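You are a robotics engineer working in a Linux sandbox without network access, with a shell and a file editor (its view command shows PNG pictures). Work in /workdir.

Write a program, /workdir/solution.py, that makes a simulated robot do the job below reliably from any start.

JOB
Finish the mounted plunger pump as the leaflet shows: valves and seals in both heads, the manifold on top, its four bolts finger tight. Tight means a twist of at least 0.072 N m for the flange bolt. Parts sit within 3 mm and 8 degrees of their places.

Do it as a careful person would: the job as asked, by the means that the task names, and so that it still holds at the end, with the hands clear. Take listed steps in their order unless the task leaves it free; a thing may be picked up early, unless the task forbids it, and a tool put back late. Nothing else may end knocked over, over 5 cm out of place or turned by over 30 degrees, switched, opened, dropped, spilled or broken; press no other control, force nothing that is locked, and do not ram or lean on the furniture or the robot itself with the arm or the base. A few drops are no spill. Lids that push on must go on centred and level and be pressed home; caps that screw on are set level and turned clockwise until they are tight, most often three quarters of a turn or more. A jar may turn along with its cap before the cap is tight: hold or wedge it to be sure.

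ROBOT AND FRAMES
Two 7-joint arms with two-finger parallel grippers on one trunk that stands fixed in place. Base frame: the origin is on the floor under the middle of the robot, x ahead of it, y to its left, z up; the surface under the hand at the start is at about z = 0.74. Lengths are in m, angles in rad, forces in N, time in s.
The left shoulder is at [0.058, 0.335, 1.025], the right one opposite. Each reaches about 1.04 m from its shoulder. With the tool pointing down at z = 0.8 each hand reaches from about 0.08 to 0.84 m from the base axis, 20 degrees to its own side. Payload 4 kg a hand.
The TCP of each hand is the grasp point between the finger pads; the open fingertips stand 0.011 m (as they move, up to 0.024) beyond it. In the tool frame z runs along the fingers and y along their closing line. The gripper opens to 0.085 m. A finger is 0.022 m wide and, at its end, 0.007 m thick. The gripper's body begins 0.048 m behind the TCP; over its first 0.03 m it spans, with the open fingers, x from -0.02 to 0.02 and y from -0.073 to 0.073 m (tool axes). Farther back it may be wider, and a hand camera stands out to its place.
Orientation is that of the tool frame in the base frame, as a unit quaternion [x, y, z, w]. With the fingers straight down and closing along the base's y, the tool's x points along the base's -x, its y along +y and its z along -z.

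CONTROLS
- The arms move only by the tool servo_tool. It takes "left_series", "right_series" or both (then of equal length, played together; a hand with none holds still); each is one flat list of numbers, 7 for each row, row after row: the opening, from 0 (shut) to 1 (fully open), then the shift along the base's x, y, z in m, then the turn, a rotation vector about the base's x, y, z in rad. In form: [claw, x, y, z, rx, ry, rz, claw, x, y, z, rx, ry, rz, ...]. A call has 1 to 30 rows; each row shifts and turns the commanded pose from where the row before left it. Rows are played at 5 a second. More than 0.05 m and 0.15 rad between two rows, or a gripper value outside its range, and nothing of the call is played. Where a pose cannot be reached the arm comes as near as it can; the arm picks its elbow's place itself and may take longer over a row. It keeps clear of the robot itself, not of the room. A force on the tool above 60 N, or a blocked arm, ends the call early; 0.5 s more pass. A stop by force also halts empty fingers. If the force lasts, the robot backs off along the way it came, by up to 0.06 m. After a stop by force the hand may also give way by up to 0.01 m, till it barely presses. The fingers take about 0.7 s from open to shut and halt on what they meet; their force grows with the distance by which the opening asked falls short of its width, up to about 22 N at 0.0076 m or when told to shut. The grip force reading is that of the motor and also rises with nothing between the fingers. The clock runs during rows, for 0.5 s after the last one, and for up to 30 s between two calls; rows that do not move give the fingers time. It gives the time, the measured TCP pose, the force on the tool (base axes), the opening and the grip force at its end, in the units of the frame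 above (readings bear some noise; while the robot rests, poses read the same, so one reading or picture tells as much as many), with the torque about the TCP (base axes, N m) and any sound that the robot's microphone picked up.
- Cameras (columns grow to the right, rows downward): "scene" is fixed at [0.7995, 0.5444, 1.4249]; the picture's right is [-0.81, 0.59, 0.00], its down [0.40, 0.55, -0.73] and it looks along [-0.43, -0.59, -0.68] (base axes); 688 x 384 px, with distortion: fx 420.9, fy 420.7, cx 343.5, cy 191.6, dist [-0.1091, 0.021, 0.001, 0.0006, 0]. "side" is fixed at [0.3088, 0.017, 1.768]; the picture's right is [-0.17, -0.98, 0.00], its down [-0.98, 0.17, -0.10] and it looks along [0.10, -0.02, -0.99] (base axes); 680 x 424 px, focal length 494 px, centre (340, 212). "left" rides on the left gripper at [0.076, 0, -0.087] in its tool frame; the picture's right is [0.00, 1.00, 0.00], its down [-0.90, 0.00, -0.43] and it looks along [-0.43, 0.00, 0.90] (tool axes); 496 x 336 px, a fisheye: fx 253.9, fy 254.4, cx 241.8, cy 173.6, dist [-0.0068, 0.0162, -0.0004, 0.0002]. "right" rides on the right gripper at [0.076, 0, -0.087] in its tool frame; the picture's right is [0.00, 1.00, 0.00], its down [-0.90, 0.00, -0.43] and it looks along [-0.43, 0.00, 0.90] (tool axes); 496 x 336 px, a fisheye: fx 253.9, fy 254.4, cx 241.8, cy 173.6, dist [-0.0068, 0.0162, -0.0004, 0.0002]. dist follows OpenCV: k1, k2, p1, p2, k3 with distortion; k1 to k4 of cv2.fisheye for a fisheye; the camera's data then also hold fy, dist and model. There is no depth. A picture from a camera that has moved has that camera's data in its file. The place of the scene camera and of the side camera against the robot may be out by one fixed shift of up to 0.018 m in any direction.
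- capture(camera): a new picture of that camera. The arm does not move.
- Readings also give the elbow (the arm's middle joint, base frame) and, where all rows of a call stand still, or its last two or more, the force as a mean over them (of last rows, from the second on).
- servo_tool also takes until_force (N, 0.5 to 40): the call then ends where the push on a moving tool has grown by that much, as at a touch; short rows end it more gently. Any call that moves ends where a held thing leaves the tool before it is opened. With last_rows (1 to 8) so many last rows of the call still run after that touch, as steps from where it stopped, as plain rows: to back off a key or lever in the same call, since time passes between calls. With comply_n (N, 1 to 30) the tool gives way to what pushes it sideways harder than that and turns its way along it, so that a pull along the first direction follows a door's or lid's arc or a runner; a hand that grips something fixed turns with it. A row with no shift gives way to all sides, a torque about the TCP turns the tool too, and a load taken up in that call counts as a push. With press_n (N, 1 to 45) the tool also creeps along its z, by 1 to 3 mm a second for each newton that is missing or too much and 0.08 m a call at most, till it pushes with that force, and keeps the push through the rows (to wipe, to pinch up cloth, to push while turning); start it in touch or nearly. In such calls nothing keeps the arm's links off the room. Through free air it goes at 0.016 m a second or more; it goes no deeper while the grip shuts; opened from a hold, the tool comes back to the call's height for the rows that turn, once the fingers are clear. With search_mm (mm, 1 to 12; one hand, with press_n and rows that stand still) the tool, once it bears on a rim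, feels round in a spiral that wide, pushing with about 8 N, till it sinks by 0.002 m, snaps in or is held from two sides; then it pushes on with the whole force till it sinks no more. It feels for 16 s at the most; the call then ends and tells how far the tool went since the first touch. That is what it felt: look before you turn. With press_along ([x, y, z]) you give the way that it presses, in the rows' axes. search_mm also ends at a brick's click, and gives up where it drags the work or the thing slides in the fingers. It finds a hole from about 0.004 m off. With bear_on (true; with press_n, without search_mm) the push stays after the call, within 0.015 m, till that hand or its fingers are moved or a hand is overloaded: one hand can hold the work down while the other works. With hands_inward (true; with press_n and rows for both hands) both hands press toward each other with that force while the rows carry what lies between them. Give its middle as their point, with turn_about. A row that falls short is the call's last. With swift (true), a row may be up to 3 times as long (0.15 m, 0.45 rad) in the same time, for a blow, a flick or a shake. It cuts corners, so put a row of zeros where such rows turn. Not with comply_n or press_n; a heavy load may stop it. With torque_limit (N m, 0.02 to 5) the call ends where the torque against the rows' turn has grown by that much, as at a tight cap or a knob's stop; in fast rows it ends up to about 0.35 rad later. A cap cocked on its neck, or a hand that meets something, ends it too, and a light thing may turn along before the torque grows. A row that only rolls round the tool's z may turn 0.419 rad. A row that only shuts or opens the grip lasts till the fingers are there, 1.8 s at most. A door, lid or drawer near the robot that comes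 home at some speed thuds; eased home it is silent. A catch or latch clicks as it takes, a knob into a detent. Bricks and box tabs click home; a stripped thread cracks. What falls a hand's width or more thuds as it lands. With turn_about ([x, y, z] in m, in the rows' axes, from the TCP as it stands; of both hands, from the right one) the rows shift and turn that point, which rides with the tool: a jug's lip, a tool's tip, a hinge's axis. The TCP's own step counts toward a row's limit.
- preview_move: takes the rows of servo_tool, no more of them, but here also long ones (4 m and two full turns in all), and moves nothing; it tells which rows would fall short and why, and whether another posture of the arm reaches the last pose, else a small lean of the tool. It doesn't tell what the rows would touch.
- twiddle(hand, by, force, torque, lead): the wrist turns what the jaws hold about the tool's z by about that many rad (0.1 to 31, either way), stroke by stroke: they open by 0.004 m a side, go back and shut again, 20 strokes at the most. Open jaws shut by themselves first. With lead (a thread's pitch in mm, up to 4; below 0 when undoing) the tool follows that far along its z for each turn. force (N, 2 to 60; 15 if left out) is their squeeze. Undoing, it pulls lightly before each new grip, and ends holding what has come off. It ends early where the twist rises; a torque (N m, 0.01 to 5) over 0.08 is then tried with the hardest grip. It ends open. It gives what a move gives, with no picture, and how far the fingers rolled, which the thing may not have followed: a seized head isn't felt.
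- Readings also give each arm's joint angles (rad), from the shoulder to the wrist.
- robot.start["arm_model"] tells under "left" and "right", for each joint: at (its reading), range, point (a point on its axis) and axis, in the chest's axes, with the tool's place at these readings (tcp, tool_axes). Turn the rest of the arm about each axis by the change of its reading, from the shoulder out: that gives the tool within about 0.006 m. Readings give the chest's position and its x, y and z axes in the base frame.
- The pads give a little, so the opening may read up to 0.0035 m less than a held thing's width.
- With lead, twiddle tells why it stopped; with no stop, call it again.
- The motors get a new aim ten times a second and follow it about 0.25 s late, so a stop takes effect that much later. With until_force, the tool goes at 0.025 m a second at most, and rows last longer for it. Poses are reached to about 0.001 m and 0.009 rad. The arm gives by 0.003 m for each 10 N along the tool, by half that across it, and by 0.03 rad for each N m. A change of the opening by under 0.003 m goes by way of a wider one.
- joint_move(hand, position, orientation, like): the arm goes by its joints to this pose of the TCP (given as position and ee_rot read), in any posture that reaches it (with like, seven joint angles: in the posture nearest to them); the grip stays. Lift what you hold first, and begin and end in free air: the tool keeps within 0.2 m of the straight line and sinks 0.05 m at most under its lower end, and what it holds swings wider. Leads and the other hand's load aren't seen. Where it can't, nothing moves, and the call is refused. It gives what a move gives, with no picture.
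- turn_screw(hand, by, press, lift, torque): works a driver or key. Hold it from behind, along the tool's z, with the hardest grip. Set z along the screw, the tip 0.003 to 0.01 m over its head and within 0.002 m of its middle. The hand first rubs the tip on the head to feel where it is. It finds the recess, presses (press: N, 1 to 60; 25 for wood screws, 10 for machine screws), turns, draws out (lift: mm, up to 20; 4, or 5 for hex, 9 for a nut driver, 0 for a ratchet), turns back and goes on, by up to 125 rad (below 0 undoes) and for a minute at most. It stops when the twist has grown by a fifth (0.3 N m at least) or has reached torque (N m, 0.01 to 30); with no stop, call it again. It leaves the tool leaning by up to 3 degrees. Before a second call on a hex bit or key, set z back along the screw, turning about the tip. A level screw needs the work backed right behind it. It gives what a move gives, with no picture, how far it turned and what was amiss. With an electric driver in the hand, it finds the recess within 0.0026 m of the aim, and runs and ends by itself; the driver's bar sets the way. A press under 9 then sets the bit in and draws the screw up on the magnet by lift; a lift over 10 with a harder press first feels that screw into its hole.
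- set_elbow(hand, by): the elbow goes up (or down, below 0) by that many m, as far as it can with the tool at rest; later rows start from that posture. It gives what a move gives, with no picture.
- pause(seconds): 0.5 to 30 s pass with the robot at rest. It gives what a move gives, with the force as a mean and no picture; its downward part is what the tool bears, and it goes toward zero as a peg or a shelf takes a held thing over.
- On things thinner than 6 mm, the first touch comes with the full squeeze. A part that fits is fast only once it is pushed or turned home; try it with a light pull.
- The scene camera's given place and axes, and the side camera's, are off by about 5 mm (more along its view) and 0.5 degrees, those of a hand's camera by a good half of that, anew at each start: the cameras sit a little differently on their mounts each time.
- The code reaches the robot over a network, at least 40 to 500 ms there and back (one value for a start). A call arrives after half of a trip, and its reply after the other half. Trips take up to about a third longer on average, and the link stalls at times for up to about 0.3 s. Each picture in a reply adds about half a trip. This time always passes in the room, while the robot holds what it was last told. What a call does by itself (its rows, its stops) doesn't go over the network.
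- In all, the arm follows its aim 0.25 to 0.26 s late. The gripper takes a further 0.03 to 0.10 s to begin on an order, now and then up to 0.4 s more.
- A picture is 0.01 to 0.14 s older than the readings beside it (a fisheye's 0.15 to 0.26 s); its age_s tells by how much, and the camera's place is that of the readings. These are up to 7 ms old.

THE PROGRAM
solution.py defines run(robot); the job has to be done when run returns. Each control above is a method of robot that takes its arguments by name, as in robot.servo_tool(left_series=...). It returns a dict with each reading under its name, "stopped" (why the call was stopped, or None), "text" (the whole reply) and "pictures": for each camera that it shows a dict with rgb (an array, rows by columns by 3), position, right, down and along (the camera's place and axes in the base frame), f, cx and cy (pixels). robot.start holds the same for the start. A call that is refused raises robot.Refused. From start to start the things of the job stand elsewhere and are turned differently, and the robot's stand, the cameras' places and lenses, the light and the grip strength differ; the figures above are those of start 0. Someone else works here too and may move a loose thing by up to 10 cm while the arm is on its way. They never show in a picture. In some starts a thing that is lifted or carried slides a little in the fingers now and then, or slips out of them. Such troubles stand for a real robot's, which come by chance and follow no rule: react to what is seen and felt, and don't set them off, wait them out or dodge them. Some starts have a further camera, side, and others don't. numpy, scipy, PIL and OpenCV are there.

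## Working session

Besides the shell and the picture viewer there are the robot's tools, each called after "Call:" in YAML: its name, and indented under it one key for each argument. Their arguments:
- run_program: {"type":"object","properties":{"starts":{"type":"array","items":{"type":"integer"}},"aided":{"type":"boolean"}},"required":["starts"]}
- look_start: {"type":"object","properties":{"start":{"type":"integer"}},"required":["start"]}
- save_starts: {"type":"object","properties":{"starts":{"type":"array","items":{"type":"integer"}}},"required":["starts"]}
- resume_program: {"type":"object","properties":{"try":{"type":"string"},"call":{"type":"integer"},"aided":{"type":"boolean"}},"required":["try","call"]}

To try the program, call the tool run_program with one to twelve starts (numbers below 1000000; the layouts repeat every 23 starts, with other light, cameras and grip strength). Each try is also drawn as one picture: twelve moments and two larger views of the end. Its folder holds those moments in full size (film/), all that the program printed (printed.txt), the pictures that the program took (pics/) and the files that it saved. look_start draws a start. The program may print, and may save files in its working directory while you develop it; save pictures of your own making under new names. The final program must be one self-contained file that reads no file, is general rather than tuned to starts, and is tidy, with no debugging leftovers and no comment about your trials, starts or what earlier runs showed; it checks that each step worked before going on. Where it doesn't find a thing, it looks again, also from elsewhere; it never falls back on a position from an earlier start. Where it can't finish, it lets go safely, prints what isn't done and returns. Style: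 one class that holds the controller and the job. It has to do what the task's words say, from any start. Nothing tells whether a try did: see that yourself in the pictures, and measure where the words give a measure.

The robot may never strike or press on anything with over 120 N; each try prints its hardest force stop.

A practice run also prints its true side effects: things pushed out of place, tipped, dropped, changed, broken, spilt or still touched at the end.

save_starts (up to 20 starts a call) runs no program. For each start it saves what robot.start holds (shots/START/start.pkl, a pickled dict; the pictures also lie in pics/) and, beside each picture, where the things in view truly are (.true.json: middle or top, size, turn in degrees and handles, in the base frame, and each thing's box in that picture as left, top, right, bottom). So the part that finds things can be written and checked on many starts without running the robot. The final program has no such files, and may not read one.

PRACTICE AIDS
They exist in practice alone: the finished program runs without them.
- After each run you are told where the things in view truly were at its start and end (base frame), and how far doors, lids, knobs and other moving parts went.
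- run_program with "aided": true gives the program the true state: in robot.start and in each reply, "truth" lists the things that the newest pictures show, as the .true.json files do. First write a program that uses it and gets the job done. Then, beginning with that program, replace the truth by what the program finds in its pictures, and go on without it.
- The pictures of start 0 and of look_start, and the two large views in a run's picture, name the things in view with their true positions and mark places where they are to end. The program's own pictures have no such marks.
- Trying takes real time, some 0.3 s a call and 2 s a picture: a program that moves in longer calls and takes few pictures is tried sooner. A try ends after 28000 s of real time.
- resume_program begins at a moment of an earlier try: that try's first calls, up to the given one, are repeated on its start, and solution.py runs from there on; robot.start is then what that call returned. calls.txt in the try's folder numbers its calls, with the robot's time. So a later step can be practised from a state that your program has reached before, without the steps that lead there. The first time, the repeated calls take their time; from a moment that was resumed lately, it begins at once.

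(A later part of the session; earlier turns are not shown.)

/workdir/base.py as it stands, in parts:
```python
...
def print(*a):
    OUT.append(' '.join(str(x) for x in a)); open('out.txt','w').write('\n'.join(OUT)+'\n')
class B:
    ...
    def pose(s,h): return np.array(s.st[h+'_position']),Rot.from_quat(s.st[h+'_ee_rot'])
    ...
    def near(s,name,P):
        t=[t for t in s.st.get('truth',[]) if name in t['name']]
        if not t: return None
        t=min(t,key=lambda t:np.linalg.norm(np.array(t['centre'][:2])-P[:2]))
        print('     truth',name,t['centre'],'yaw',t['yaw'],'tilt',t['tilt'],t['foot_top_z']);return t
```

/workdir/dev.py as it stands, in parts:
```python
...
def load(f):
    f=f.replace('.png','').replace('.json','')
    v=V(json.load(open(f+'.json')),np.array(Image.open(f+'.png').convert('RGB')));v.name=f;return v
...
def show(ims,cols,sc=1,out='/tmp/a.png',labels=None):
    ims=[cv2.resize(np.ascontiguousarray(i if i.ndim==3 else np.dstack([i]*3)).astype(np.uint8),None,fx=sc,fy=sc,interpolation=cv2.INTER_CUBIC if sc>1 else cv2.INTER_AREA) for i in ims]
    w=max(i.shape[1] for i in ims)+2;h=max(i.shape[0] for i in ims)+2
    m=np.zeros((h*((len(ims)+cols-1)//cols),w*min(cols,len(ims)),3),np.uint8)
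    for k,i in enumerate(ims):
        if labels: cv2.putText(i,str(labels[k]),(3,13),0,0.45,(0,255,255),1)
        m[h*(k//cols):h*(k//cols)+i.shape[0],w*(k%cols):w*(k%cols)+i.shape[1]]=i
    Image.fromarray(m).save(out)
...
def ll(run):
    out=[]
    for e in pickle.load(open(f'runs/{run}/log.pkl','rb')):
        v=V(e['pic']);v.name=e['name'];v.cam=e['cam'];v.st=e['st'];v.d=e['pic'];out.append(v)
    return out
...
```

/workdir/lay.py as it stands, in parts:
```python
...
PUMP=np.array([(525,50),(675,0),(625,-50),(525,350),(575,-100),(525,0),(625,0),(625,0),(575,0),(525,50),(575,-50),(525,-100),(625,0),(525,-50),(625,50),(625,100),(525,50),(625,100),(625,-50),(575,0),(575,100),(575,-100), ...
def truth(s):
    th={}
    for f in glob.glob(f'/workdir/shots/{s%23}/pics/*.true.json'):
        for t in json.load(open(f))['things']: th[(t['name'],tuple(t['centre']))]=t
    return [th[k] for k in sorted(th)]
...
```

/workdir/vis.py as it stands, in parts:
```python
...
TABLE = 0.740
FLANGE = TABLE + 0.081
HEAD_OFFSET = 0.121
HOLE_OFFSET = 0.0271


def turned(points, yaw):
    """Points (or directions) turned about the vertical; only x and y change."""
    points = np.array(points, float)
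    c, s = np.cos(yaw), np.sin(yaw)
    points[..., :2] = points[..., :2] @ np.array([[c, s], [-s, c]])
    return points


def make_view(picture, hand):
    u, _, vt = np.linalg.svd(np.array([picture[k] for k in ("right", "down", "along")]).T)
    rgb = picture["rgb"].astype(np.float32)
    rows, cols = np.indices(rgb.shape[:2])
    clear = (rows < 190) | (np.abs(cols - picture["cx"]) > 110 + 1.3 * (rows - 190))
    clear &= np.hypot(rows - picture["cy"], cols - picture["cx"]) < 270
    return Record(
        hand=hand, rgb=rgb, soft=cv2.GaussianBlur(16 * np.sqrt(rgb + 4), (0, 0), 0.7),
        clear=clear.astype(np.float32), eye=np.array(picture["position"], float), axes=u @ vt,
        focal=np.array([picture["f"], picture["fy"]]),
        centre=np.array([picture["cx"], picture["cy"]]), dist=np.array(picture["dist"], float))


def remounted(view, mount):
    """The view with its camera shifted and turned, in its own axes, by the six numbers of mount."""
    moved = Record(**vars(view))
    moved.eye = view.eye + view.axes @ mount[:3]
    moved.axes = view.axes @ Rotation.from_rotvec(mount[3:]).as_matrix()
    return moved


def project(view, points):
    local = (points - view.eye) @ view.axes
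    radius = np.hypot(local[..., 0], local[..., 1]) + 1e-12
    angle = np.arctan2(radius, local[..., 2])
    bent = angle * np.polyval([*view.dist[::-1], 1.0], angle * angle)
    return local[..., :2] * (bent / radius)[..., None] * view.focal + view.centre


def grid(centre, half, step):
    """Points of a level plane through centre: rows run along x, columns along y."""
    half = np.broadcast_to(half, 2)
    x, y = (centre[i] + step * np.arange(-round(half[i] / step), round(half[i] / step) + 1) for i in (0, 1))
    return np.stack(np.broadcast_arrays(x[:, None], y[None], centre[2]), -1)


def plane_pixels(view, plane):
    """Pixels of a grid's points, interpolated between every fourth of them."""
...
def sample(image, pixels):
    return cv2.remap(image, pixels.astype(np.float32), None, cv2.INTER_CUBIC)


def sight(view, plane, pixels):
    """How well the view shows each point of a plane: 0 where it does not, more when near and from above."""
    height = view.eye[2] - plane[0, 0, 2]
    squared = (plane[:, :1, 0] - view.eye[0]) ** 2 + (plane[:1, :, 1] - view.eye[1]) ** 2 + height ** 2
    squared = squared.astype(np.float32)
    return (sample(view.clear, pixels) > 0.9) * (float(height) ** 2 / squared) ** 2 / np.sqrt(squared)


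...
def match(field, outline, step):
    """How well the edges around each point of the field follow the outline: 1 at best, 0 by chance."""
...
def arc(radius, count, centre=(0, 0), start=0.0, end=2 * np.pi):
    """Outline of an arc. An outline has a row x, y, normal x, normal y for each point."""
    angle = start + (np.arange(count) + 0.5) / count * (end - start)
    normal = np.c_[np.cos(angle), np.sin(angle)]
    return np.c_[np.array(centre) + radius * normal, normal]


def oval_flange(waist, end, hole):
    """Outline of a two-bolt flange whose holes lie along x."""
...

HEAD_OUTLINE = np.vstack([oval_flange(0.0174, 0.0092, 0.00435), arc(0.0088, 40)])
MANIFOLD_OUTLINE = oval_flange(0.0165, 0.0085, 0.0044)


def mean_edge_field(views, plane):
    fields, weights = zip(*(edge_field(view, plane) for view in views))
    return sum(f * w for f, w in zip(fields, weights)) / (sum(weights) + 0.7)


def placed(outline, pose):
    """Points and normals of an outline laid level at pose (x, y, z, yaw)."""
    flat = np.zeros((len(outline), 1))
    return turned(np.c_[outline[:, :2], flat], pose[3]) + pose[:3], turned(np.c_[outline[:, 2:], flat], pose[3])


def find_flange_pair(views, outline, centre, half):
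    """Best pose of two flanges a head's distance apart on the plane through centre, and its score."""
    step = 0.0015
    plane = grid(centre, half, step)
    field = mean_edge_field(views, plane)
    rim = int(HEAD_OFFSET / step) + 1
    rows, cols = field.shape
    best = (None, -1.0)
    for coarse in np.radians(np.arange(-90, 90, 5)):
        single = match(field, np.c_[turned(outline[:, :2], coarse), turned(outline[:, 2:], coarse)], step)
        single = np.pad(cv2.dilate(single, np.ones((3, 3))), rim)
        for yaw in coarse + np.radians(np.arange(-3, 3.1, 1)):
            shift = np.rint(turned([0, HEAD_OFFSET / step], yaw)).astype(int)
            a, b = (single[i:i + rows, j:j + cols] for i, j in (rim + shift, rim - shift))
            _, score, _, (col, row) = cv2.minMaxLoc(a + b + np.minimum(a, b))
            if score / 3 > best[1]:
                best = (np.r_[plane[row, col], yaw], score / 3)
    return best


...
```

View /tmp/a.png

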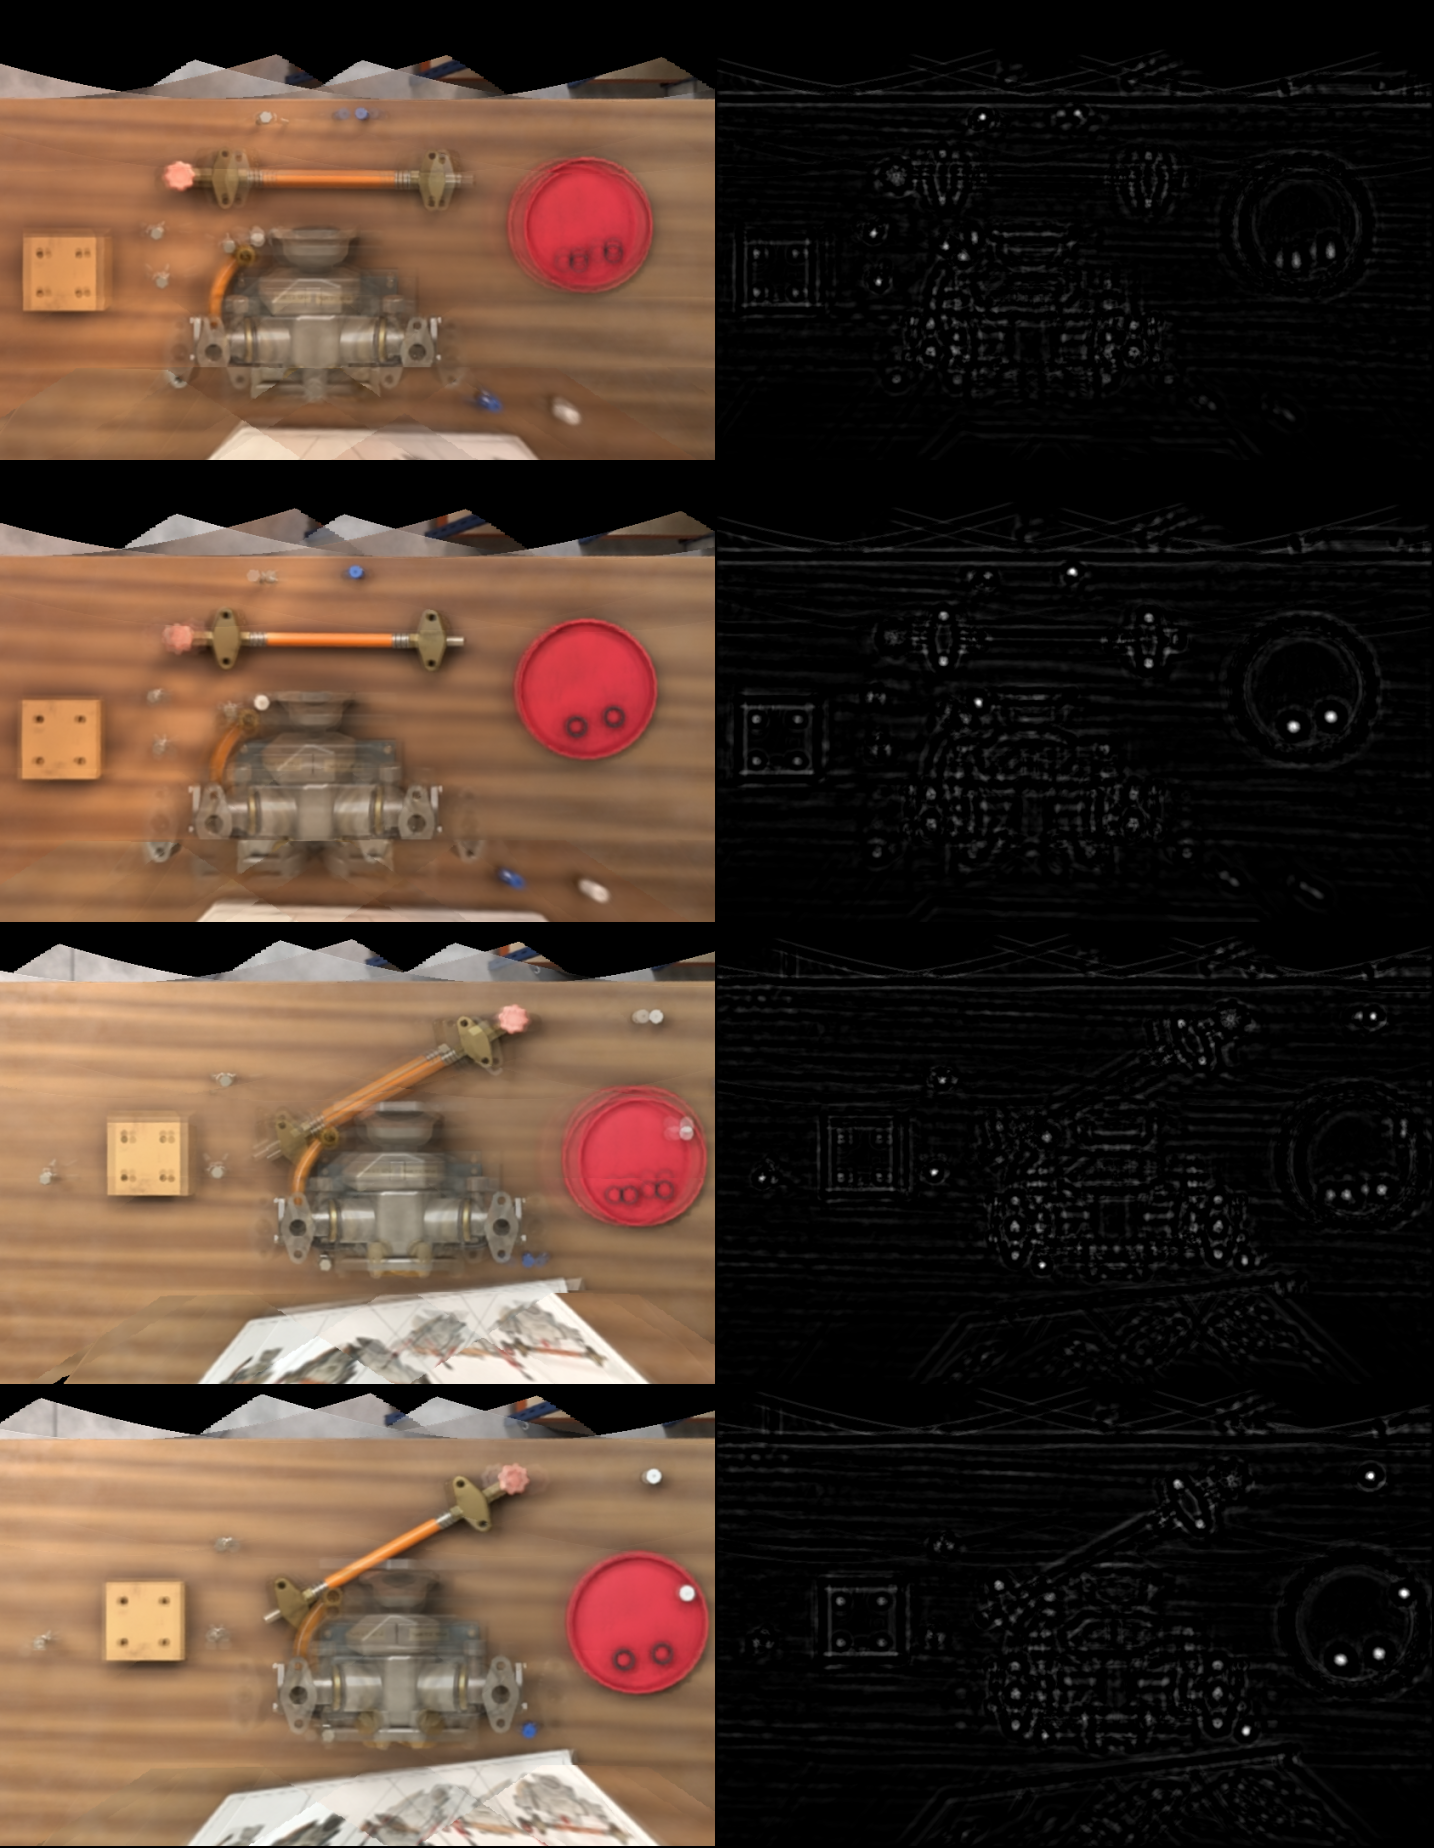

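```bash
cd /workdir && python3 - <<'E'
s=open('vis.py').read()
s=s.replace('''HEAD_OUTLINE = np.vstack([oval_flange(0.0174, 0.0092, 0.00435), arc(0.0088, 40)])
MANIFOLD_OUTLINE = oval_flange(0.0165, 0.0085, 0.0044)
''','''def polygon(corners, apothem):
    """Outline of a regular polygon with one flat facing x."""
    along = np.linspace(-0.8, 0.8, 48 // corners) * apothem * np.tan(np.pi / corners)
    flat = np.c_[np.full_like(along, apothem), along, np.ones_like(along), np.zeros_like(along)]
    return np.vstack([spun(flat, 2 * np.pi * k / corners) for k in range(corners)])


def spun(outline, yaw):
    return np.c_[turned(outline[:, :2], yaw), turned(outline[:, 2:], yaw)]


MANIFOLD_OUTLINE = oval_flange(0.0174, 0.0092, 0.00435)
HEAD_OUTLINE = np.vstack([MANIFOLD_OUTLINE, arc(0.0088, 40)])
''')
s=s.replace("np.c_[turned(outline[:, :2], coarse), turned(outline[:, 2:], coarse)]","spun(outline, coarse)")
s=s.replace('''    return Record(
        hand=hand, rgb=rgb,''','''    red, green, blue = np.moveaxis(rgb + 4, -1, 0)
    wooden = clear & (red > 1.15 * green) & (red < 1.8 * green) & (green > 1.2 * blue) & (green > 40)
    wood = np.median(rgb[wooden], 0) if wooden.sum() > 500 else (150, 110, 75)
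    return Record(
        hand=hand, tone=np.log((rgb + 4) / np.add(wood, 4)).astype(np.float32), rgb=rgb,''')
s+='''

def mean_tone(views, plane):
    """The colour of a plane's points against that of the wood (logarithms of red, green and blue)."""
    total, weights = 0.0, 1e-3
    for view in views:
        pixels = plane_pixels(view, plane)
        weight = sight(view, plane, pixels)[..., None]
        total, weights = total + weight * sample(view.tone, pixels), weights + weight
    return total / weights


def find_outline(views, outline, centre, half, yaws):
    """Best pose of an outline on the plane through centre, and its score."""
    step = 0.0015
    plane = grid(centre, half, step)
    field = mean_edge_field(views, plane)
    peaks = [cv2.minMaxLoc(match(field, spun(outline, yaw), step)) for yaw in yaws]
    best = np.argmax([peak[1] for peak in peaks])
    col, row = peaks[best][3]
    return np.r_[plane[row, col], yaws[best]], peaks[best][1]


def find_leaflet(views, centre, half):
    """Pose of the leaflet's front edge, where paper begins behind wood, and its score."""
    step = 0.004
    plane = grid(centre, half, step)
    tone = mean_tone(views, plane)
    paper = np.clip(np.minimum(tone[..., 2] - 0.3, 2 * (tone[..., 2] - tone[..., 0] - 0.15)) / 0.3, 0, 1)
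    best = (None, -1.0)
    for yaw in np.radians(np.arange(-60, 61, 1.5)):
        x, y, _ = np.moveaxis(turned(grid((0, 0, 0), 0.27, step), -yaw), -1, 0)
        inside = np.abs(y) < 0.21
        behind, before = inside & (x > 0) & (x < 0.016), inside & (x < 0) & (x > -0.016)
        beside = ~inside & (np.abs(y) < 0.26) & (x > 0) & (x < 0.016)
        kernel = behind / behind.sum() - before / before.sum() - 0.5 * beside / beside.sum()
        _, score, _, (col, row) = cv2.minMaxLoc(cv2.filter2D(paper, -1, kernel, borderType=cv2.BORDER_CONSTANT))
        if score > best[1]:
            best = (np.r_[plane[row, col], yaw], score)
    return best
'''
open('vis.py','w').write(s)
E
cat > t2.py <<'E'
import dev,vis,pickle,numpy as np,cv2
from lay import truth,PUMP
np.set_printoptions(precision=2,suppress=True,linewidth=200)
blk=np.vstack([vis.polygon(4,.045)]+[vis.arc(.0045,10,(a*.0225,b*.0225)) for a in(1,-1) for b in(1,-1)])
rows=[]
for s,q,m in pickle.load(open('cal007.pkl','rb')):
    vs=[vis.remounted(vis.make_view(l.d,l.cam),m[l.cam]) for l in dev.ll(f'007_start{s}') if l.name=='survey']
    T={t['name'].split()[-1]:t for t in truth(s)}
    p,sc=vis.find_leaflet(vs,[.65,0,.74],(.3,.8));print(s,'leaf',vis.turned([.0965,0],p[3])+p[:2],np.degrees(p[3]).round(),round(sc,2),T.get('leaflet',{}).get('centre'),T.get('leaflet',{}).get('yaw'),end=' | ')
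    p,sc=vis.find_outline(vs,blk,[.55,0,.768],(.3,.7),np.radians(np.arange(-45,45,3)));print('block',(p[:2]-T['block']['centre'][:2])*1000,np.degrees(p[3]).round(),round(sc,2),end=' | ')
    p,sc=vis.find_outline(vs,vis.arc(.083,120),[.55,0,.753],(.3,.7),[0]);print('dish',(p[:2]-T['dish']['centre'][:2])*1000,round(sc,2))
    for t in truth(s):
        if t['size'][0]<.03:
            c=np.r_[t['centre'][:2],t['foot_top_z'][1]];P=vis.placed(vis.arc(.0108 if 'seal' in t['name'] else .0045,16),np.r_[c,0])[0]
            for v in vs:
                px=vis.project(v,P)[None]
                if (vis.sample(v.clear,px)>.9).all() and np.linalg.norm(v.eye[:2]-c[:2])<.25:
                    k=np.median(vis.sample(v.tone,px)[0],0);rows.append((t['name'][:4],k[1],k[0]-k[1],k[2]-k[0]))
for n in('blue','whit','blac','flan'):
    a=np.array([r[1:] for r in rows if r[0]==n]);print(n,len(a),'G, R-G, B-R',*np.percentile(a,[0,10,50,90,100],axis=0).T)
E
python3 t2.py
```

```text
1 leaf [0.92 0.07] -2.0 0.79 None None | block [-1.   1.5] 0.0 0.7 | dish [-1.  -0.5] 0.71
2 leaf [ 0.88 -0.02] 6.0 0.79 [0.874, -0.015, 0.873] -85.0 | block [ 1. -1.] 0.0 0.73 | dish [-1.5 -1.5] 0.67
3 leaf [0.78 0.45] -3.0 0.86 [0.776, 0.455, 0.873] -93.0 | block [-1. -2.] 0.0 0.6 | dish [ 2.  -0.5] 0.49
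8 leaf [0.8 0.1] 0.0 0.98 [0.796, 0.095, 0.873] -89.0 | block [-1.5  0. ] 0.0 0.74 | dish [2. 1.] 0.67
14 leaf [0.89 0.07] -4.0 0.8 None None | block [-0.5  1. ] 0.0 0.72 | dish [ 1. -1.] 0.73
17 leaf [0.84 0.1 ] 7.0 0.89 [0.836, 0.106, 0.873] -82.0 | block [1.  0.5] 0.0 0.74 | dish [3. 0.] 0.71
blue 23 G, R-G, B-R [-0.3  -0.18  0.01  0.1   0.38] [-0.78 -0.75 -0.7  -0.5  -0.12] [0.25 1.17 1.53 1.6  1.64]
whit 30 G, R-G, B-R [0.23 0.68 0.77 0.86 0.87] [-0.31 -0.29 -0.25 -0.23 -0.09] [0.16 0.48 0.53 0.63 0.65]
blac 33 G, R-G, B-R [-0.94 -0.86 -0.76 -0.55 -0.39] [0.11 0.2  0.29 0.41 0.52] [-0.21 -0.1   0.02  0.12  0.2 ]
flan 54 G, R-G, B-R [-0.07  0.06  0.23  0.45  0.84] [-0.32 -0.23 -0.18 -0.16 -0.11] [0.21 0.28 0.33 0.43 0.61]
```

```bash
cd /workdir && cat > geo.py <<'E'


# ---------------------------------------------------------------- shapes and clearance

def box(x0, x1, y0, y1):
    return np.array([(x0, y0), (x1, y0), (x1, y1), (x0, y1)], float)


def disc(radius, x=0.0, y=0.0):
    return arc(radius, 20, (x, y))[:, :2]


def pump_shapes():
    """Convex outlines in the pump's frame, each with its height over the head flanges."""
    oval = cv2.convexHull(MANIFOLD_OUTLINE[:, :2].astype(np.float32))[:, 0]
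    half = [(box(-0.063, 0.048, 0, 0.092), -0.073), (box(-0.037, 0.048, 0, 0.042), 0.005),
            (box(0.013, 0.048, 0, 0.050), 0.005), (box(-0.116, -0.076, 0, 0.040), 0.005),
            (box(-0.126, -0.116, 0, 0.046), 0.016), (box(-0.024, 0.024, 0, 0.088), -0.008),
            (box(-0.016, 0.016, 0, 0.140), -0.015), (box(-0.050, 0, 0.080, 0.106), -0.015),
            (box(-0.028, 0.028, 0.134, 0.149), -0.020), (box(0, 0.038, 0, 0.100), -0.045),
            (oval + (0, HEAD_OFFSET), 0.0)]
    gearbox = np.array([(-0.076, -0.040), (-0.076, 0.032), (-0.068, 0.048), (-0.037, 0.048),
                        (-0.037, -0.063), (-0.050, -0.063)])
    hose = [(disc(0.008, x, np.interp(x, [-0.090, -0.070, -0.045, -0.020], [-0.088, -0.104, -0.116, -0.120])), -0.036)
            for x in np.linspace(-0.090, -0.020, 12)]
    return ([(outline * (1, side), top) for outline, top in half for side in (1, -1)] + hose
            + [(gearbox, 0.008), (disc(0.013, 0.023), 0.012), (disc(0.0115, *HOSE_END), -0.027)])


def manifold_shapes():
    """Convex outlines in the manifold's frame, each with its height over the top of its flanges."""
    oval = cv2.convexHull(MANIFOLD_OUTLINE[:, :2].astype(np.float32))[:, 0]
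    return [(oval + (0, HEAD_OFFSET), 0.0), (oval - (0, HEAD_OFFSET), 0.0),
            (box(-0.008, 0.008, KNOB, 0.159), 0.0), (disc(0.017, 0, KNOB), 0.024)]


SHAPES = {kind: [(disc(part.radius), 0.0)] for kind, part in PARTS.items()}
SHAPES.update(
    pump=pump_shapes(), manifold=manifold_shapes(), block=[(box(-0.046, 0.046, -0.046, 0.046), 0.0)],
    dish=[(disc(0.005, *point), 0.0) for point in arc(0.081, 90)[:, :2]] + [(disc(0.081), -0.008)],
    leaflet=[(box(x - 0.003, 0.196 - x, -0.215, 0.215), 2.75 * (x + 0.004)) for x in np.arange(0, 0.096, 0.004)],
    hand=[(disc(0.12), 1.0)], trunk=[(box(-0.2, 0.16, -0.45, 0.45), 1.0)])
MAP_CORNER, MAP_STEP, MAP_SIZE = np.array([0.05, -0.9]), 0.001, (1050, 1800)
MARGINS = {0: 8.0, 2: 3.0, 4: 1.0, 7: 0.3, 11: 0.0}  # sideways room in mm, and the cost of having no more


def height_maps(things):
    """For each margin, the height of whatever stands within that margin of a point of the table."""
    heights = np.full(MAP_SIZE, TABLE, np.float32)
    shapes = [(thing.pose[2] + top, turned(outline, thing.pose[3]) + thing.pose[:2])
              for thing in things for outline, top in SHAPES[thing.kind]]
    for top, outline in sorted(shapes, key=lambda shape: shape[0]):
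        corners = np.rint(16 * (outline - MAP_CORNER)[:, ::-1] / MAP_STEP).astype(np.int32)
        cv2.fillConvexPoly(heights, corners, float(top), shift=4)
    maps = {}
    for margin in range(max(MARGINS) + 1):
        if margin in MARGINS:
            maps[margin] = heights
        heights = cv2.dilate(heights, cv2.getStructuringElement((cv2.MORPH_RECT, cv2.MORPH_CROSS)[margin % 2], (3, 3)))
    return maps


def height_at(heights, points):
    index = np.clip(np.rint((points[..., :2] - MAP_CORNER) / MAP_STEP).astype(int), 0, np.subtract(MAP_SIZE, 1))
    return heights[index[..., 0], index[..., 1]]


def hidden(heights, eyes, point):
    """Whether something stands between each eye and the point."""
    toward = eyes - point
    toward = toward / toward[..., 2:]
    line = point + np.arange(0.004, 0.13, 0.003)[:, None] * toward[..., None, :]
    return (height_at(heights, line) > line[..., 2]).any(-1)


# ---------------------------------------------------------------- the arms
# A hand's pose is (x, y, z, yaw, tilt): the point between the fingertips, the turn about the vertical (not wrapped),
# and the lean about the closing line. At yaw 0 and tilt 0 the fingers point down and the camera is nearest the robot.

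def tool_axes(pose):
    cy, sy, ct, st = np.cos(pose[..., 3]), np.sin(pose[..., 3]), np.cos(pose[..., 4]), np.sin(pose[..., 4])
    return np.stack([np.stack([-ct * cy, -ct * sy, -st], -1), np.stack([-sy, cy, 0 * cy], -1),
                     np.stack([st * cy, st * sy, -ct], -1)], -1)


def raised(pose, by):
    return pose + np.multiply.outer(by, (0, 0, 1, 0, 0))


def reach_slack(hand, poses):
    """How far (m) each pose lies within the arm's reach; below 0 it is out of reach."""
    fingers = tool_axes(poses)[..., 2]
    wrist = poses[..., :3] - (TIP + 0.3095) * fingers - SHOULDER[hand]
    level, span = np.hypot(wrist[..., 0], wrist[..., 1]), np.linalg.norm(wrist, axis=-1)
    bearing = np.arctan2(wrist[..., 1], wrist[..., 0])
    roll = SIDE[hand] * (poses[..., 3] - bearing)
    pitch = np.arctan2(wrist[..., 2], level) - np.arccos(np.clip((span ** 2 - 0.0782) / (0.6288 * span), -1, 1))
    forearm = np.stack([np.cos(pitch) * np.cos(bearing), np.cos(pitch) * np.sin(bearing), np.sin(pitch)], -1)
    bend = np.arccos((forearm * fingers).sum(-1))
    return np.min([0.712 - span, level - 0.2, 0.1 * (roll - 0.05), 0.1 * (5.55 - roll), 0.1 * (1.98 - bend)], 0)


def yaw_choices(hand, first=0.0, step=np.radians(10)):
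    """Yaws a step apart over all that the wrist may roll through."""
    yaws = first + step * np.arange(-int(14 / step), int(14 / step))
    return yaws[(SIDE[hand] * yaws > -1.4) & (SIDE[hand] * yaws < 6.4)]


def block_points(low, high, spacing):
    """Points on the faces of a box."""
    ranges = [np.linspace(a, b, int((b - a) / spacing) + 2) for a, b in zip(low, high)]
    points = np.stack(np.meshgrid(*ranges), -1).reshape(-1, 3)
    return points[((points == low) | (points == high)).any(1)]


def gripper_points(opening):
    """Points on the gripper, its camera and the wrist, in tool axes from the point between the fingertips."""
    half = opening / 2
    finger = np.vstack([block_points((-0.011, half, -0.014), (0.011, half + 0.008, 0), 0.005),
                        block_points((-0.012, half, -0.036), (0.012, half + 0.016, -0.014), 0.008),
                        block_points((-0.02, half, -0.059), (0.02, half + 0.034, -0.036), 0.01)])
    wrist = [np.c_[disc(radius), np.full(20, z)] for z, radius in
             [(-0.102, 0.0375), (-0.13, 0.0375), *((z, 0.05) for z in np.arange(-0.16, -0.34, -0.03))]]
    return np.vstack([finger, finger * (1, -1, 1), *wrist,
                      block_points((-0.02, -0.066, -0.102), (0.02, 0.066, -0.059), 0.012),
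                      block_points((0.04, -0.022, -0.159), (0.115, 0.022, -0.094), 0.015)])


def headroom(heights, poses, body):
    """For each pose, the least height of the body's points over what stands below them."""
    poses = np.atleast_2d(poses)
    points = body @ tool_axes(poses).swapaxes(-1, -2) + poses[:, None, :3]
    return (points[..., 2] - height_at(heights, points)).min(1)


def lift_needed(maps, poses, body):
    """How far each pose has to rise before the hand may travel sideways."""
    return np.maximum(0.012 - headroom(maps[11], poses, body), 0)


def pose_costs(hand, poses, body, load, maps, lift):
    """Cost of working at each pose and leaving it upward with the load: tight spots and full stretch cost more."""
    costs = np.full(len(poses), np.inf)
    ok = np.flatnonzero(reach_slack(hand, poses) > 0)
    for margin, cost in MARGINS.items():
        ok = ok[headroom(maps[margin], poses[ok], body) > 0.0004]
        costs[ok] = cost
    ok = np.flatnonzero(costs < np.inf)
    above = raised(poses[ok], np.maximum(lift_needed(maps, poses[ok], np.vstack([body, load])), lift))
    slack = np.minimum(reach_slack(hand, poses[ok]), reach_slack(hand, above))
    costs[ok] += np.where(slack > 0, np.maximum(0.02 - slack, 0) * 50, np.inf)
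    return costs


def between(stops, step, turn):
    """Poses along straight lines through the stops, no further apart than step and turn."""
    legs = []
    for start, end in zip(stops[:-1], stops[1:]):
        count = int(max(np.linalg.norm((end - start)[:3]) / step, np.linalg.norm((end - start)[3:]) / turn)) + 1
        legs.append(np.linspace(start, end, count + 1)[1:])
    return legs


def find_route(hand, start, goal, body, maps):
    """The shortest of a few ways from start to goal that stays in reach and clear of everything, or None."""
    def up_to(pose, height):
        steps = raised(pose, np.linspace(0, max(height - pose[2], 0), 12))
        return steps[max(np.cumprod(reach_slack(hand, steps) > 0.002).sum() - 1, 0)]

    middle = (start[:2] + goal[:2]) / 2
    home = np.array([0.42, 0.2 * SIDE[hand]])
    spots = [point + share * (home - point) for point in (start[:2], middle, goal[:2]) for share in (0, 0.3, 0.6, 1)]
    routes = [[start, goal]]
    for height in TABLE + np.array([0.06, 0.10, 0.13, 0.16, 0.19, 0.23, 0.29]):
        first, last = up_to(start, height), up_to(goal, height)
        routes.append([start, first, last, goal])
        routes += [[start, first, np.r_[spot, height, start[3:]], np.r_[spot, height, goal[3:]], last, goal]
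                   for spot in spots]
    routes.sort(key=lambda stops: np.linalg.norm(np.diff(stops, axis=0)[:, :3], axis=1).sum() + 0.02 * len(stops))
    allowance = min(reach_slack(hand, start), 0) - 0.001
    for stops in routes:
        path = np.vstack(between(stops, 0.012, 0.08))
        if (reach_slack(hand, path).min() > allowance and headroom(maps[7], path[::4], body).min() > 0.006
                and headroom(maps[7], path, body).min() > 0.006):
            return [stop for stop, before in zip(stops[1:], stops) if np.abs(stop - before).max() > 1e-6]
    return None


def look_poses(hand, point, maps, body, near, eyes=(), yaws=None):
    """Free poses from which the hand's camera sees the point, best first.

    Good ones are close, steep, little turned from the pose near, and well apart from the eyes that saw it before.
    """
    yaw, tilt, back, aside, distance = (values.ravel() for values in np.meshgrid(
        yaw_choices(hand, near[3], np.radians(20)) if yaws is None else yaws, (-0.25, 0, 0.25, 0.5),
        (-0.05, 0.15, 0.35), (-0.6, -0.3, 0, 0.3, 0.6), (0.15, 0.18, 0.21, 0.25, 0.3, 0.36)))
    poses = np.c_[np.zeros((len(yaw), 3)), yaw, tilt]
    axes = tool_axes(poses)
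    ray = np.einsum("nij,nj->ni", axes, np.c_[-np.sin(back) * np.cos(aside), np.sin(aside), np.cos(back) * np.cos(aside)])
    eye = point - distance[:, None] * ray
    poses[:, :3] = eye - axes @ CAMERA
    costs = 10 * distance + 8 * (1 + ray[:, 2]) + 0.4 * np.abs(yaw - near[3]) + np.abs(tilt - near[4]) + 0.5 * aside ** 2
    for other in eyes:
        costs += 8 * np.maximum(0.5 - np.arccos(np.clip(ray @ (point - other) / np.linalg.norm(point - other), -1, 1)), 0)
    ok = np.flatnonzero((reach_slack(hand, poses) > 0.005) & (ray[:, 2] < -0.6))
    costs[ok] += 5 * hidden(maps[0], eye[ok], point) + 2 * hidden(maps[7], eye[ok], point + (0, 0, 0.002))
    ok = ok[np.argsort(costs[ok])]
    for begin in range(0, len(ok), 60):
        batch = poses[ok[begin:begin + 60]]
        yield from batch[lift_needed(maps, batch, body) == 0]
E
python3 - <<'E'
s=open('/workdir/vis.py').read()
s=s.replace('''HOLE_OFFSET = 0.0271
''','''HOLE_OFFSET = 0.0271
HOSE_END = (-0.096, -0.083)
KNOB = -0.176
MANIFOLD_THICKNESS = 0.024

# radius and height; the width that the jaws read; how far below the top the fingertips grip; the height of the top
# where the part waits (over the table) and where it belongs (over the head flanges); the height of the rim it enters
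PARTS = {
    "blue": Record(radius=0.0074, height=0.020, width=0.0148, depth=0.010, rest=0.020, seat=-0.008, rim=0.0),
    "white": Record(radius=0.0084, height=0.019, width=0.0168, depth=0.0095, rest=0.019, seat=0.011, rim=0.0),
    "seal": Record(radius=0.0124, height=0.005, width=0.0250, depth=0.0055, rest=0.016, seat=0.005, rim=0.011),
    "bolt": Record(radius=0.0072, height=0.042, width=0.0133, depth=0.011, rest=0.042, seat=0.041, rim=0.024),
}

SIDE = {"left": 1, "right": -1}
SHOULDER = {hand: np.array([0.06, 0.33 * side, 1.025]) for hand, side in SIDE.items()}
TIP = 0.024
CAMERA = np.array([0.076, 0.0, -0.087 - TIP])
STROKE = 0.085
''')
open('/workdir/vis.py','w').write(s)
E
cat > t3.py <<'E'
exec(open('vis.py').read()+open('geo.py').read())
import time,sys
from lay import truth,PUMP
def world(s):
    T=[Record(kind='pump',pose=np.r_[PUMP[s],FLANGE,0]),Record(kind='trunk',pose=np.r_[0,0,TABLE,0])]
    for t in truth(s):
        n=t['name'];c=np.array(t['centre'][:2]);a=np.radians(t['yaw']);u=np.array([np.cos(a),np.sin(a)]);top=t['foot_top_z'][1]
        k=[k for k in('blue','white','seal','block','bolt','dish','manifold','leaflet') if k in n][0]
        p={'manifold':np.r_[c-.0155*u,.764,a+np.pi/2],'leaflet':np.r_[c-turned([.0965,0],a+np.pi/2),TABLE,a+np.pi/2],'bolt':np.r_[c,top,a+np.pi/6]}.get(k,np.r_[c,top,a])
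        T.append(Record(kind=k,pose=p))
    return T
if __name__=='__main__':
  for s in range(23):
    T=world(s);line=[]
    for t in T:
        if t.kind not in PARTS: continue
        P=PARTS[t.kind];maps=height_maps([o for o in T if o is not t]);best=[]
        for side in(1,-1):
            seat=np.r_[PUMP[s]+[.027*(t.kind=='bolt'),side*.121],FLANGE+P.seat];B=(np.inf,)
            for h in SIDE:
              for tilt in np.radians([0,8,-8,15,-15,22,-22,30,-30]):
                if 5*abs(tilt)>B[0]: continue
                for gap in(.007,.004):
                    y=yaw_choices(h);load=np.zeros((1,3))+[0,0,P.height-P.depth+.008]
                    a=pose_costs(h,np.c_[np.tile(t.pose[:3]-[0,0,P.depth],(len(y),1)),y,0*y+tilt],gripper_points(P.width+2*gap),load,maps,.03)
                    z=max(seat[2]-P.depth,FLANGE+.001+.011*abs(np.sin(tilt)))
                    b=pose_costs(h,np.c_[np.tile([*seat[:2],z],(len(y),1)),y,0*y+tilt],gripper_points(P.width+.006),load,maps,.04 if t.kind!='bolt' else .05)
                    c=a.min()+b.min()+5*abs(tilt)+(gap<.005)*.5
                    if c<B[0]: B=(c,h[0],round(np.degrees(tilt)),a.min())
            best.append('--' if len(B)==1 else f'{B[1]}{B[2]}'+(f'!{B[3]:.0f}' if B[3]>1.5 else ''))
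        line.append(t.kind[:2]+':'+'/'.join(best))
    print(s,' '.join(line),flush=True)
E
time python3 t3.py
```

```text
0 se:l0/l0 se:l0/l0 bl:l0/l0 bl:l0/l0 bo:l0/l0 bo:l8/r0 bo:l8/r0 bo:l8/r0 wh:l0/l0 wh:l0/l0
1 se:l0/l-15 se:l0/l-15 bl:l0/r0 bl:l8/l-15 bo:l8/r8 bo:l8/r8 bo:l15!8/r-15!8 bo:l15/r8 wh:--/-- wh:l8/l-15
2 se:l0/l-15 se:l0/l-15 bl:l-22!8/l-22!8 bl:l22!3/l22!3 bo:r-8/r0 bo:r-8/r0 bo:r-8/r0 bo:r-8/r0 wh:l0/r8 wh:l0/r0
3 se:l0/l0 se:l0/l0 bl:l0/l0 bl:l8/l8 bo:l0/l0 bo:l22!3/l22!3 bo:l0/l0 bo:l0/l0 wh:l0/l0 wh:l0/l0
4 se:l0/r0 se:l0/r0 bl:l0/r0 bl:l-8/r8 bo:r0/r0 bo:l22!8/l22!8 bo:r0/r0 bo:r0/r0 wh:l-22/l-22 wh:l0/r0
5 se:l0/l0 se:l0/l0 bl:l0/l0 bl:l0/l0 bo:r0/r0 bo:l0/r0 bo:l0/r0 bo:r0/r0 wh:l8/l8 wh:l0/l0
6 se:l0/l8 se:l0/l15 bl:l0/r0 bl:l0/r0 bo:l0/r0 bo:l22!8/l22!8 bo:l0/r0 bo:r15/r0 wh:l0/r0 wh:l0/l-8
7 se:l0/l-8 se:l0/l-8 bl:l0/l-8 bl:l-8/l-8 bo:r15/r0 bo:l8/r8 bo:l0/r0 bo:l0/r0 wh:l0/r0 wh:l-8/r8
8 se:l0/l0 se:l0/l0 bl:l0/l0 bl:l0/l0 bo:r-15/r-15 bo:r-8/r0 bo:--/-- bo:r-8/r0 wh:l0/r0 wh:l0/l0
9 se:l0/l0 se:l0/l0 bl:l0/l0 bl:l0/l0 bo:l0/l0 bo:l22/l22 bo:r8/r0 bo:r8/r0 wh:l0/l0 wh:l0/l0
10 se:l0/l-8 se:l0/l-8 bl:l0/r0 bl:l0/r0 bo:l0/r0 bo:r8/r0 bo:r8/r0 bo:r8/r0 wh:l0/r0 wh:l0/l-8
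11 se:l0/r0 se:l0/r0 bl:l0/r0 bl:l0/r0 bo:r0/r0 bo:r0/r0 bo:r0/r0 bo:r8/r8 wh:l0/r0 wh:l0/l-8
12 se:l0/l-8 se:l0/l-8 bl:l-15/l-15 bl:l0/l-8 bo:l0/r0 bo:l8/r0 bo:r15/r0 bo:r15/r0 wh:l0/r0 wh:l0/r8
13 se:l0/l0 se:l0/l0 bl:l0/r0 bl:l0/r0 bo:l0/r0 bo:r30!3/r30!3 bo:r0/r0 bo:r0/r0 wh:l0/r0 wh:l0/l0
14 se:l0/l8 se:l0/l8 bl:l0/r0 bl:l0/l8 bo:l-15/r0 bo:l8/r0 bo:l0/r0 bo:r22/r8 wh:l0/l8 wh:l0/l8
15 se:l0/l0 se:l0/l0 bl:l0/l0 bl:l0/l0 bo:l0/r0 bo:l8/l8 bo:l0/r0 bo:l15/r0 wh:l-15/l-15 wh:l0/l0
16 se:l0/l0 se:l0/l0 bl:l0/l0 bl:l0/l0 bo:l8/l8 bo:l15/l15 bo:r8/r0 bo:l0/l0 wh:l0/r0 wh:l0/l0
17 se:l0/l0 se:l0/l0 bl:l0/l0 bl:l0/l0 bo:l0/r0 bo:l0/r0 bo:l30/r0 bo:--/-- wh:l0/l0 wh:l0/l0
18 se:l0/l15 se:l0/l-15 bl:l0/r0 bl:l0/l-15 bo:r-8/r0 bo:l0/r0 bo:r-8/r0 bo:r-8/r0 wh:l0/r0 wh:l0/l-15
19 se:l0/l0 se:l0/l0 bl:l0/r0 bl:l0/l0 bo:r-8/r0 bo:r-8/r0 bo:r-8/r0 bo:r-8/r0 wh:l0/l0 wh:l0/l0
20 se:l0/l0 se:l0/l0 bl:l0/l0 bl:l0/l0 bo:l0/l0 bo:l0/l0 bo:l0/l0 bo:l0/l0 wh:l0/l0 wh:l0/l0
21 se:l0/r0 se:l0/r0 bl:l0/r0 bl:l0/l15 bo:r0/r0 bo:r0/r0 bo:r8/r8 bo:r0/r0 wh:l0/r0 wh:l0/r0
22 se:l0/l0 se:l0/l0 bl:l0/l0 bl:l8/l8 bo:l0/r0 bo:l0/r0 bo:l30/r0 bo:l8/r0 wh:l0/l0 wh:l0/l0
real	1m38.001s
user	1m37.954s
sys	0m0.180s
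```

```bash
cd /workdir && cat > t4.py <<'E'
exec(open('t3.py').read().split("if __name__")[0])
import dev,pickle
ims=[];cal={s:(q,m) for s,q,m in pickle.load(open('cal007.pkl','rb'))}
for s,c in((1,(.563,-.063)),(8,(.627,-.087)),(17,(.679,.013)),(2,(.505,.015))):
    T=world(s);t=min([t for t in T if t.kind in PARTS],key=lambda t:np.linalg.norm(t.pose[:2]-c));H=height_maps(T)[0];print(s,t.kind,t.pose[:2]-PUMP[s])
    pl=grid(t.pose[:3],.08,.0005);h=height_at(H,pl);ims.append(cv2.applyColorMap(np.clip((h-.74)*2500,0,255).astype(np.uint8),cv2.COLORMAP_TURBO)[...,::-1].copy())
    vs=[remounted(make_view(l.d,l.cam),cal[s][1][l.cam]) for l in dev.ll(f'007_start{s}')]
    vs.sort(key=lambda v:-sight(v,pl,plane_pixels(v,pl)).mean())
    for v in vs[:3]: ims.append(np.clip(sample(v.rgb,plane_pixels(v,pl)),0,255))
    maps=height_maps([o for o in T if o is not t]);P=PARTS[t.kind]
    for h in SIDE:
        y,tl=[a.ravel() for a in np.meshgrid(yaw_choices(h),np.radians(np.arange(-45,46,7.5)))];ps=np.c_[np.tile(t.pose[:3]-[0,0,P.depth],(len(y),1)),y,tl]
        b=gripper_points(P.width+.008);hr=headroom(maps[0],ps,b);rs=reach_slack(h,ps)
        for i in np.argsort(-np.minimum(hr,.01)+(rs<0)+.001*abs(tl))[:2]: print('  ',h,np.degrees(ps[i,3:]).round(),hr[i].round(4),rs[i].round(3),reach_slack(h,raised(ps[i],lift_needed(maps,ps[i],b)[0]+.04)).round(3))
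dev.show(ims,4,1)
E
python3 t4.py
```

```text
1 white [-0.112 -0.063]
   left [110.   7.] -0.0422 0.034 0.009
   left [100.  15.] -0.0428 0.006 -0.016
   right [-250.   22.] -0.0401 0.092 0.083
   right [-70. -22.] -0.0401 0.107 0.083
8 bolt [ 0.052 -0.087]
   left [250.   0.] -0.006 0.004 -0.013
   left [260.   0.] -0.006 0.004 -0.013
   right [-290.    0.] -0.006 0.008 0.008
   right [-280.    0.] -0.006 0.026 0.026
17 bolt [ 0.054 -0.087]
   left [250.   0.] -0.006 0.012 -0.005
   left [260.   0.] -0.006 0.012 -0.005
   right [-280.    7.] -0.0068 0.021 0.009
   right [-100.   -7.] -0.0068 0.027 0.009
2 blue [-0.1    0.065]
   left [120. -30.] 0.0045 0.168 0.152
   left [120. -38.] 0.0033 0.151 0.156
   right [-240.  -30.] 0.0045 0.045 0.045
   right [-60.  30.] 0.0045 0.079 0.054
```

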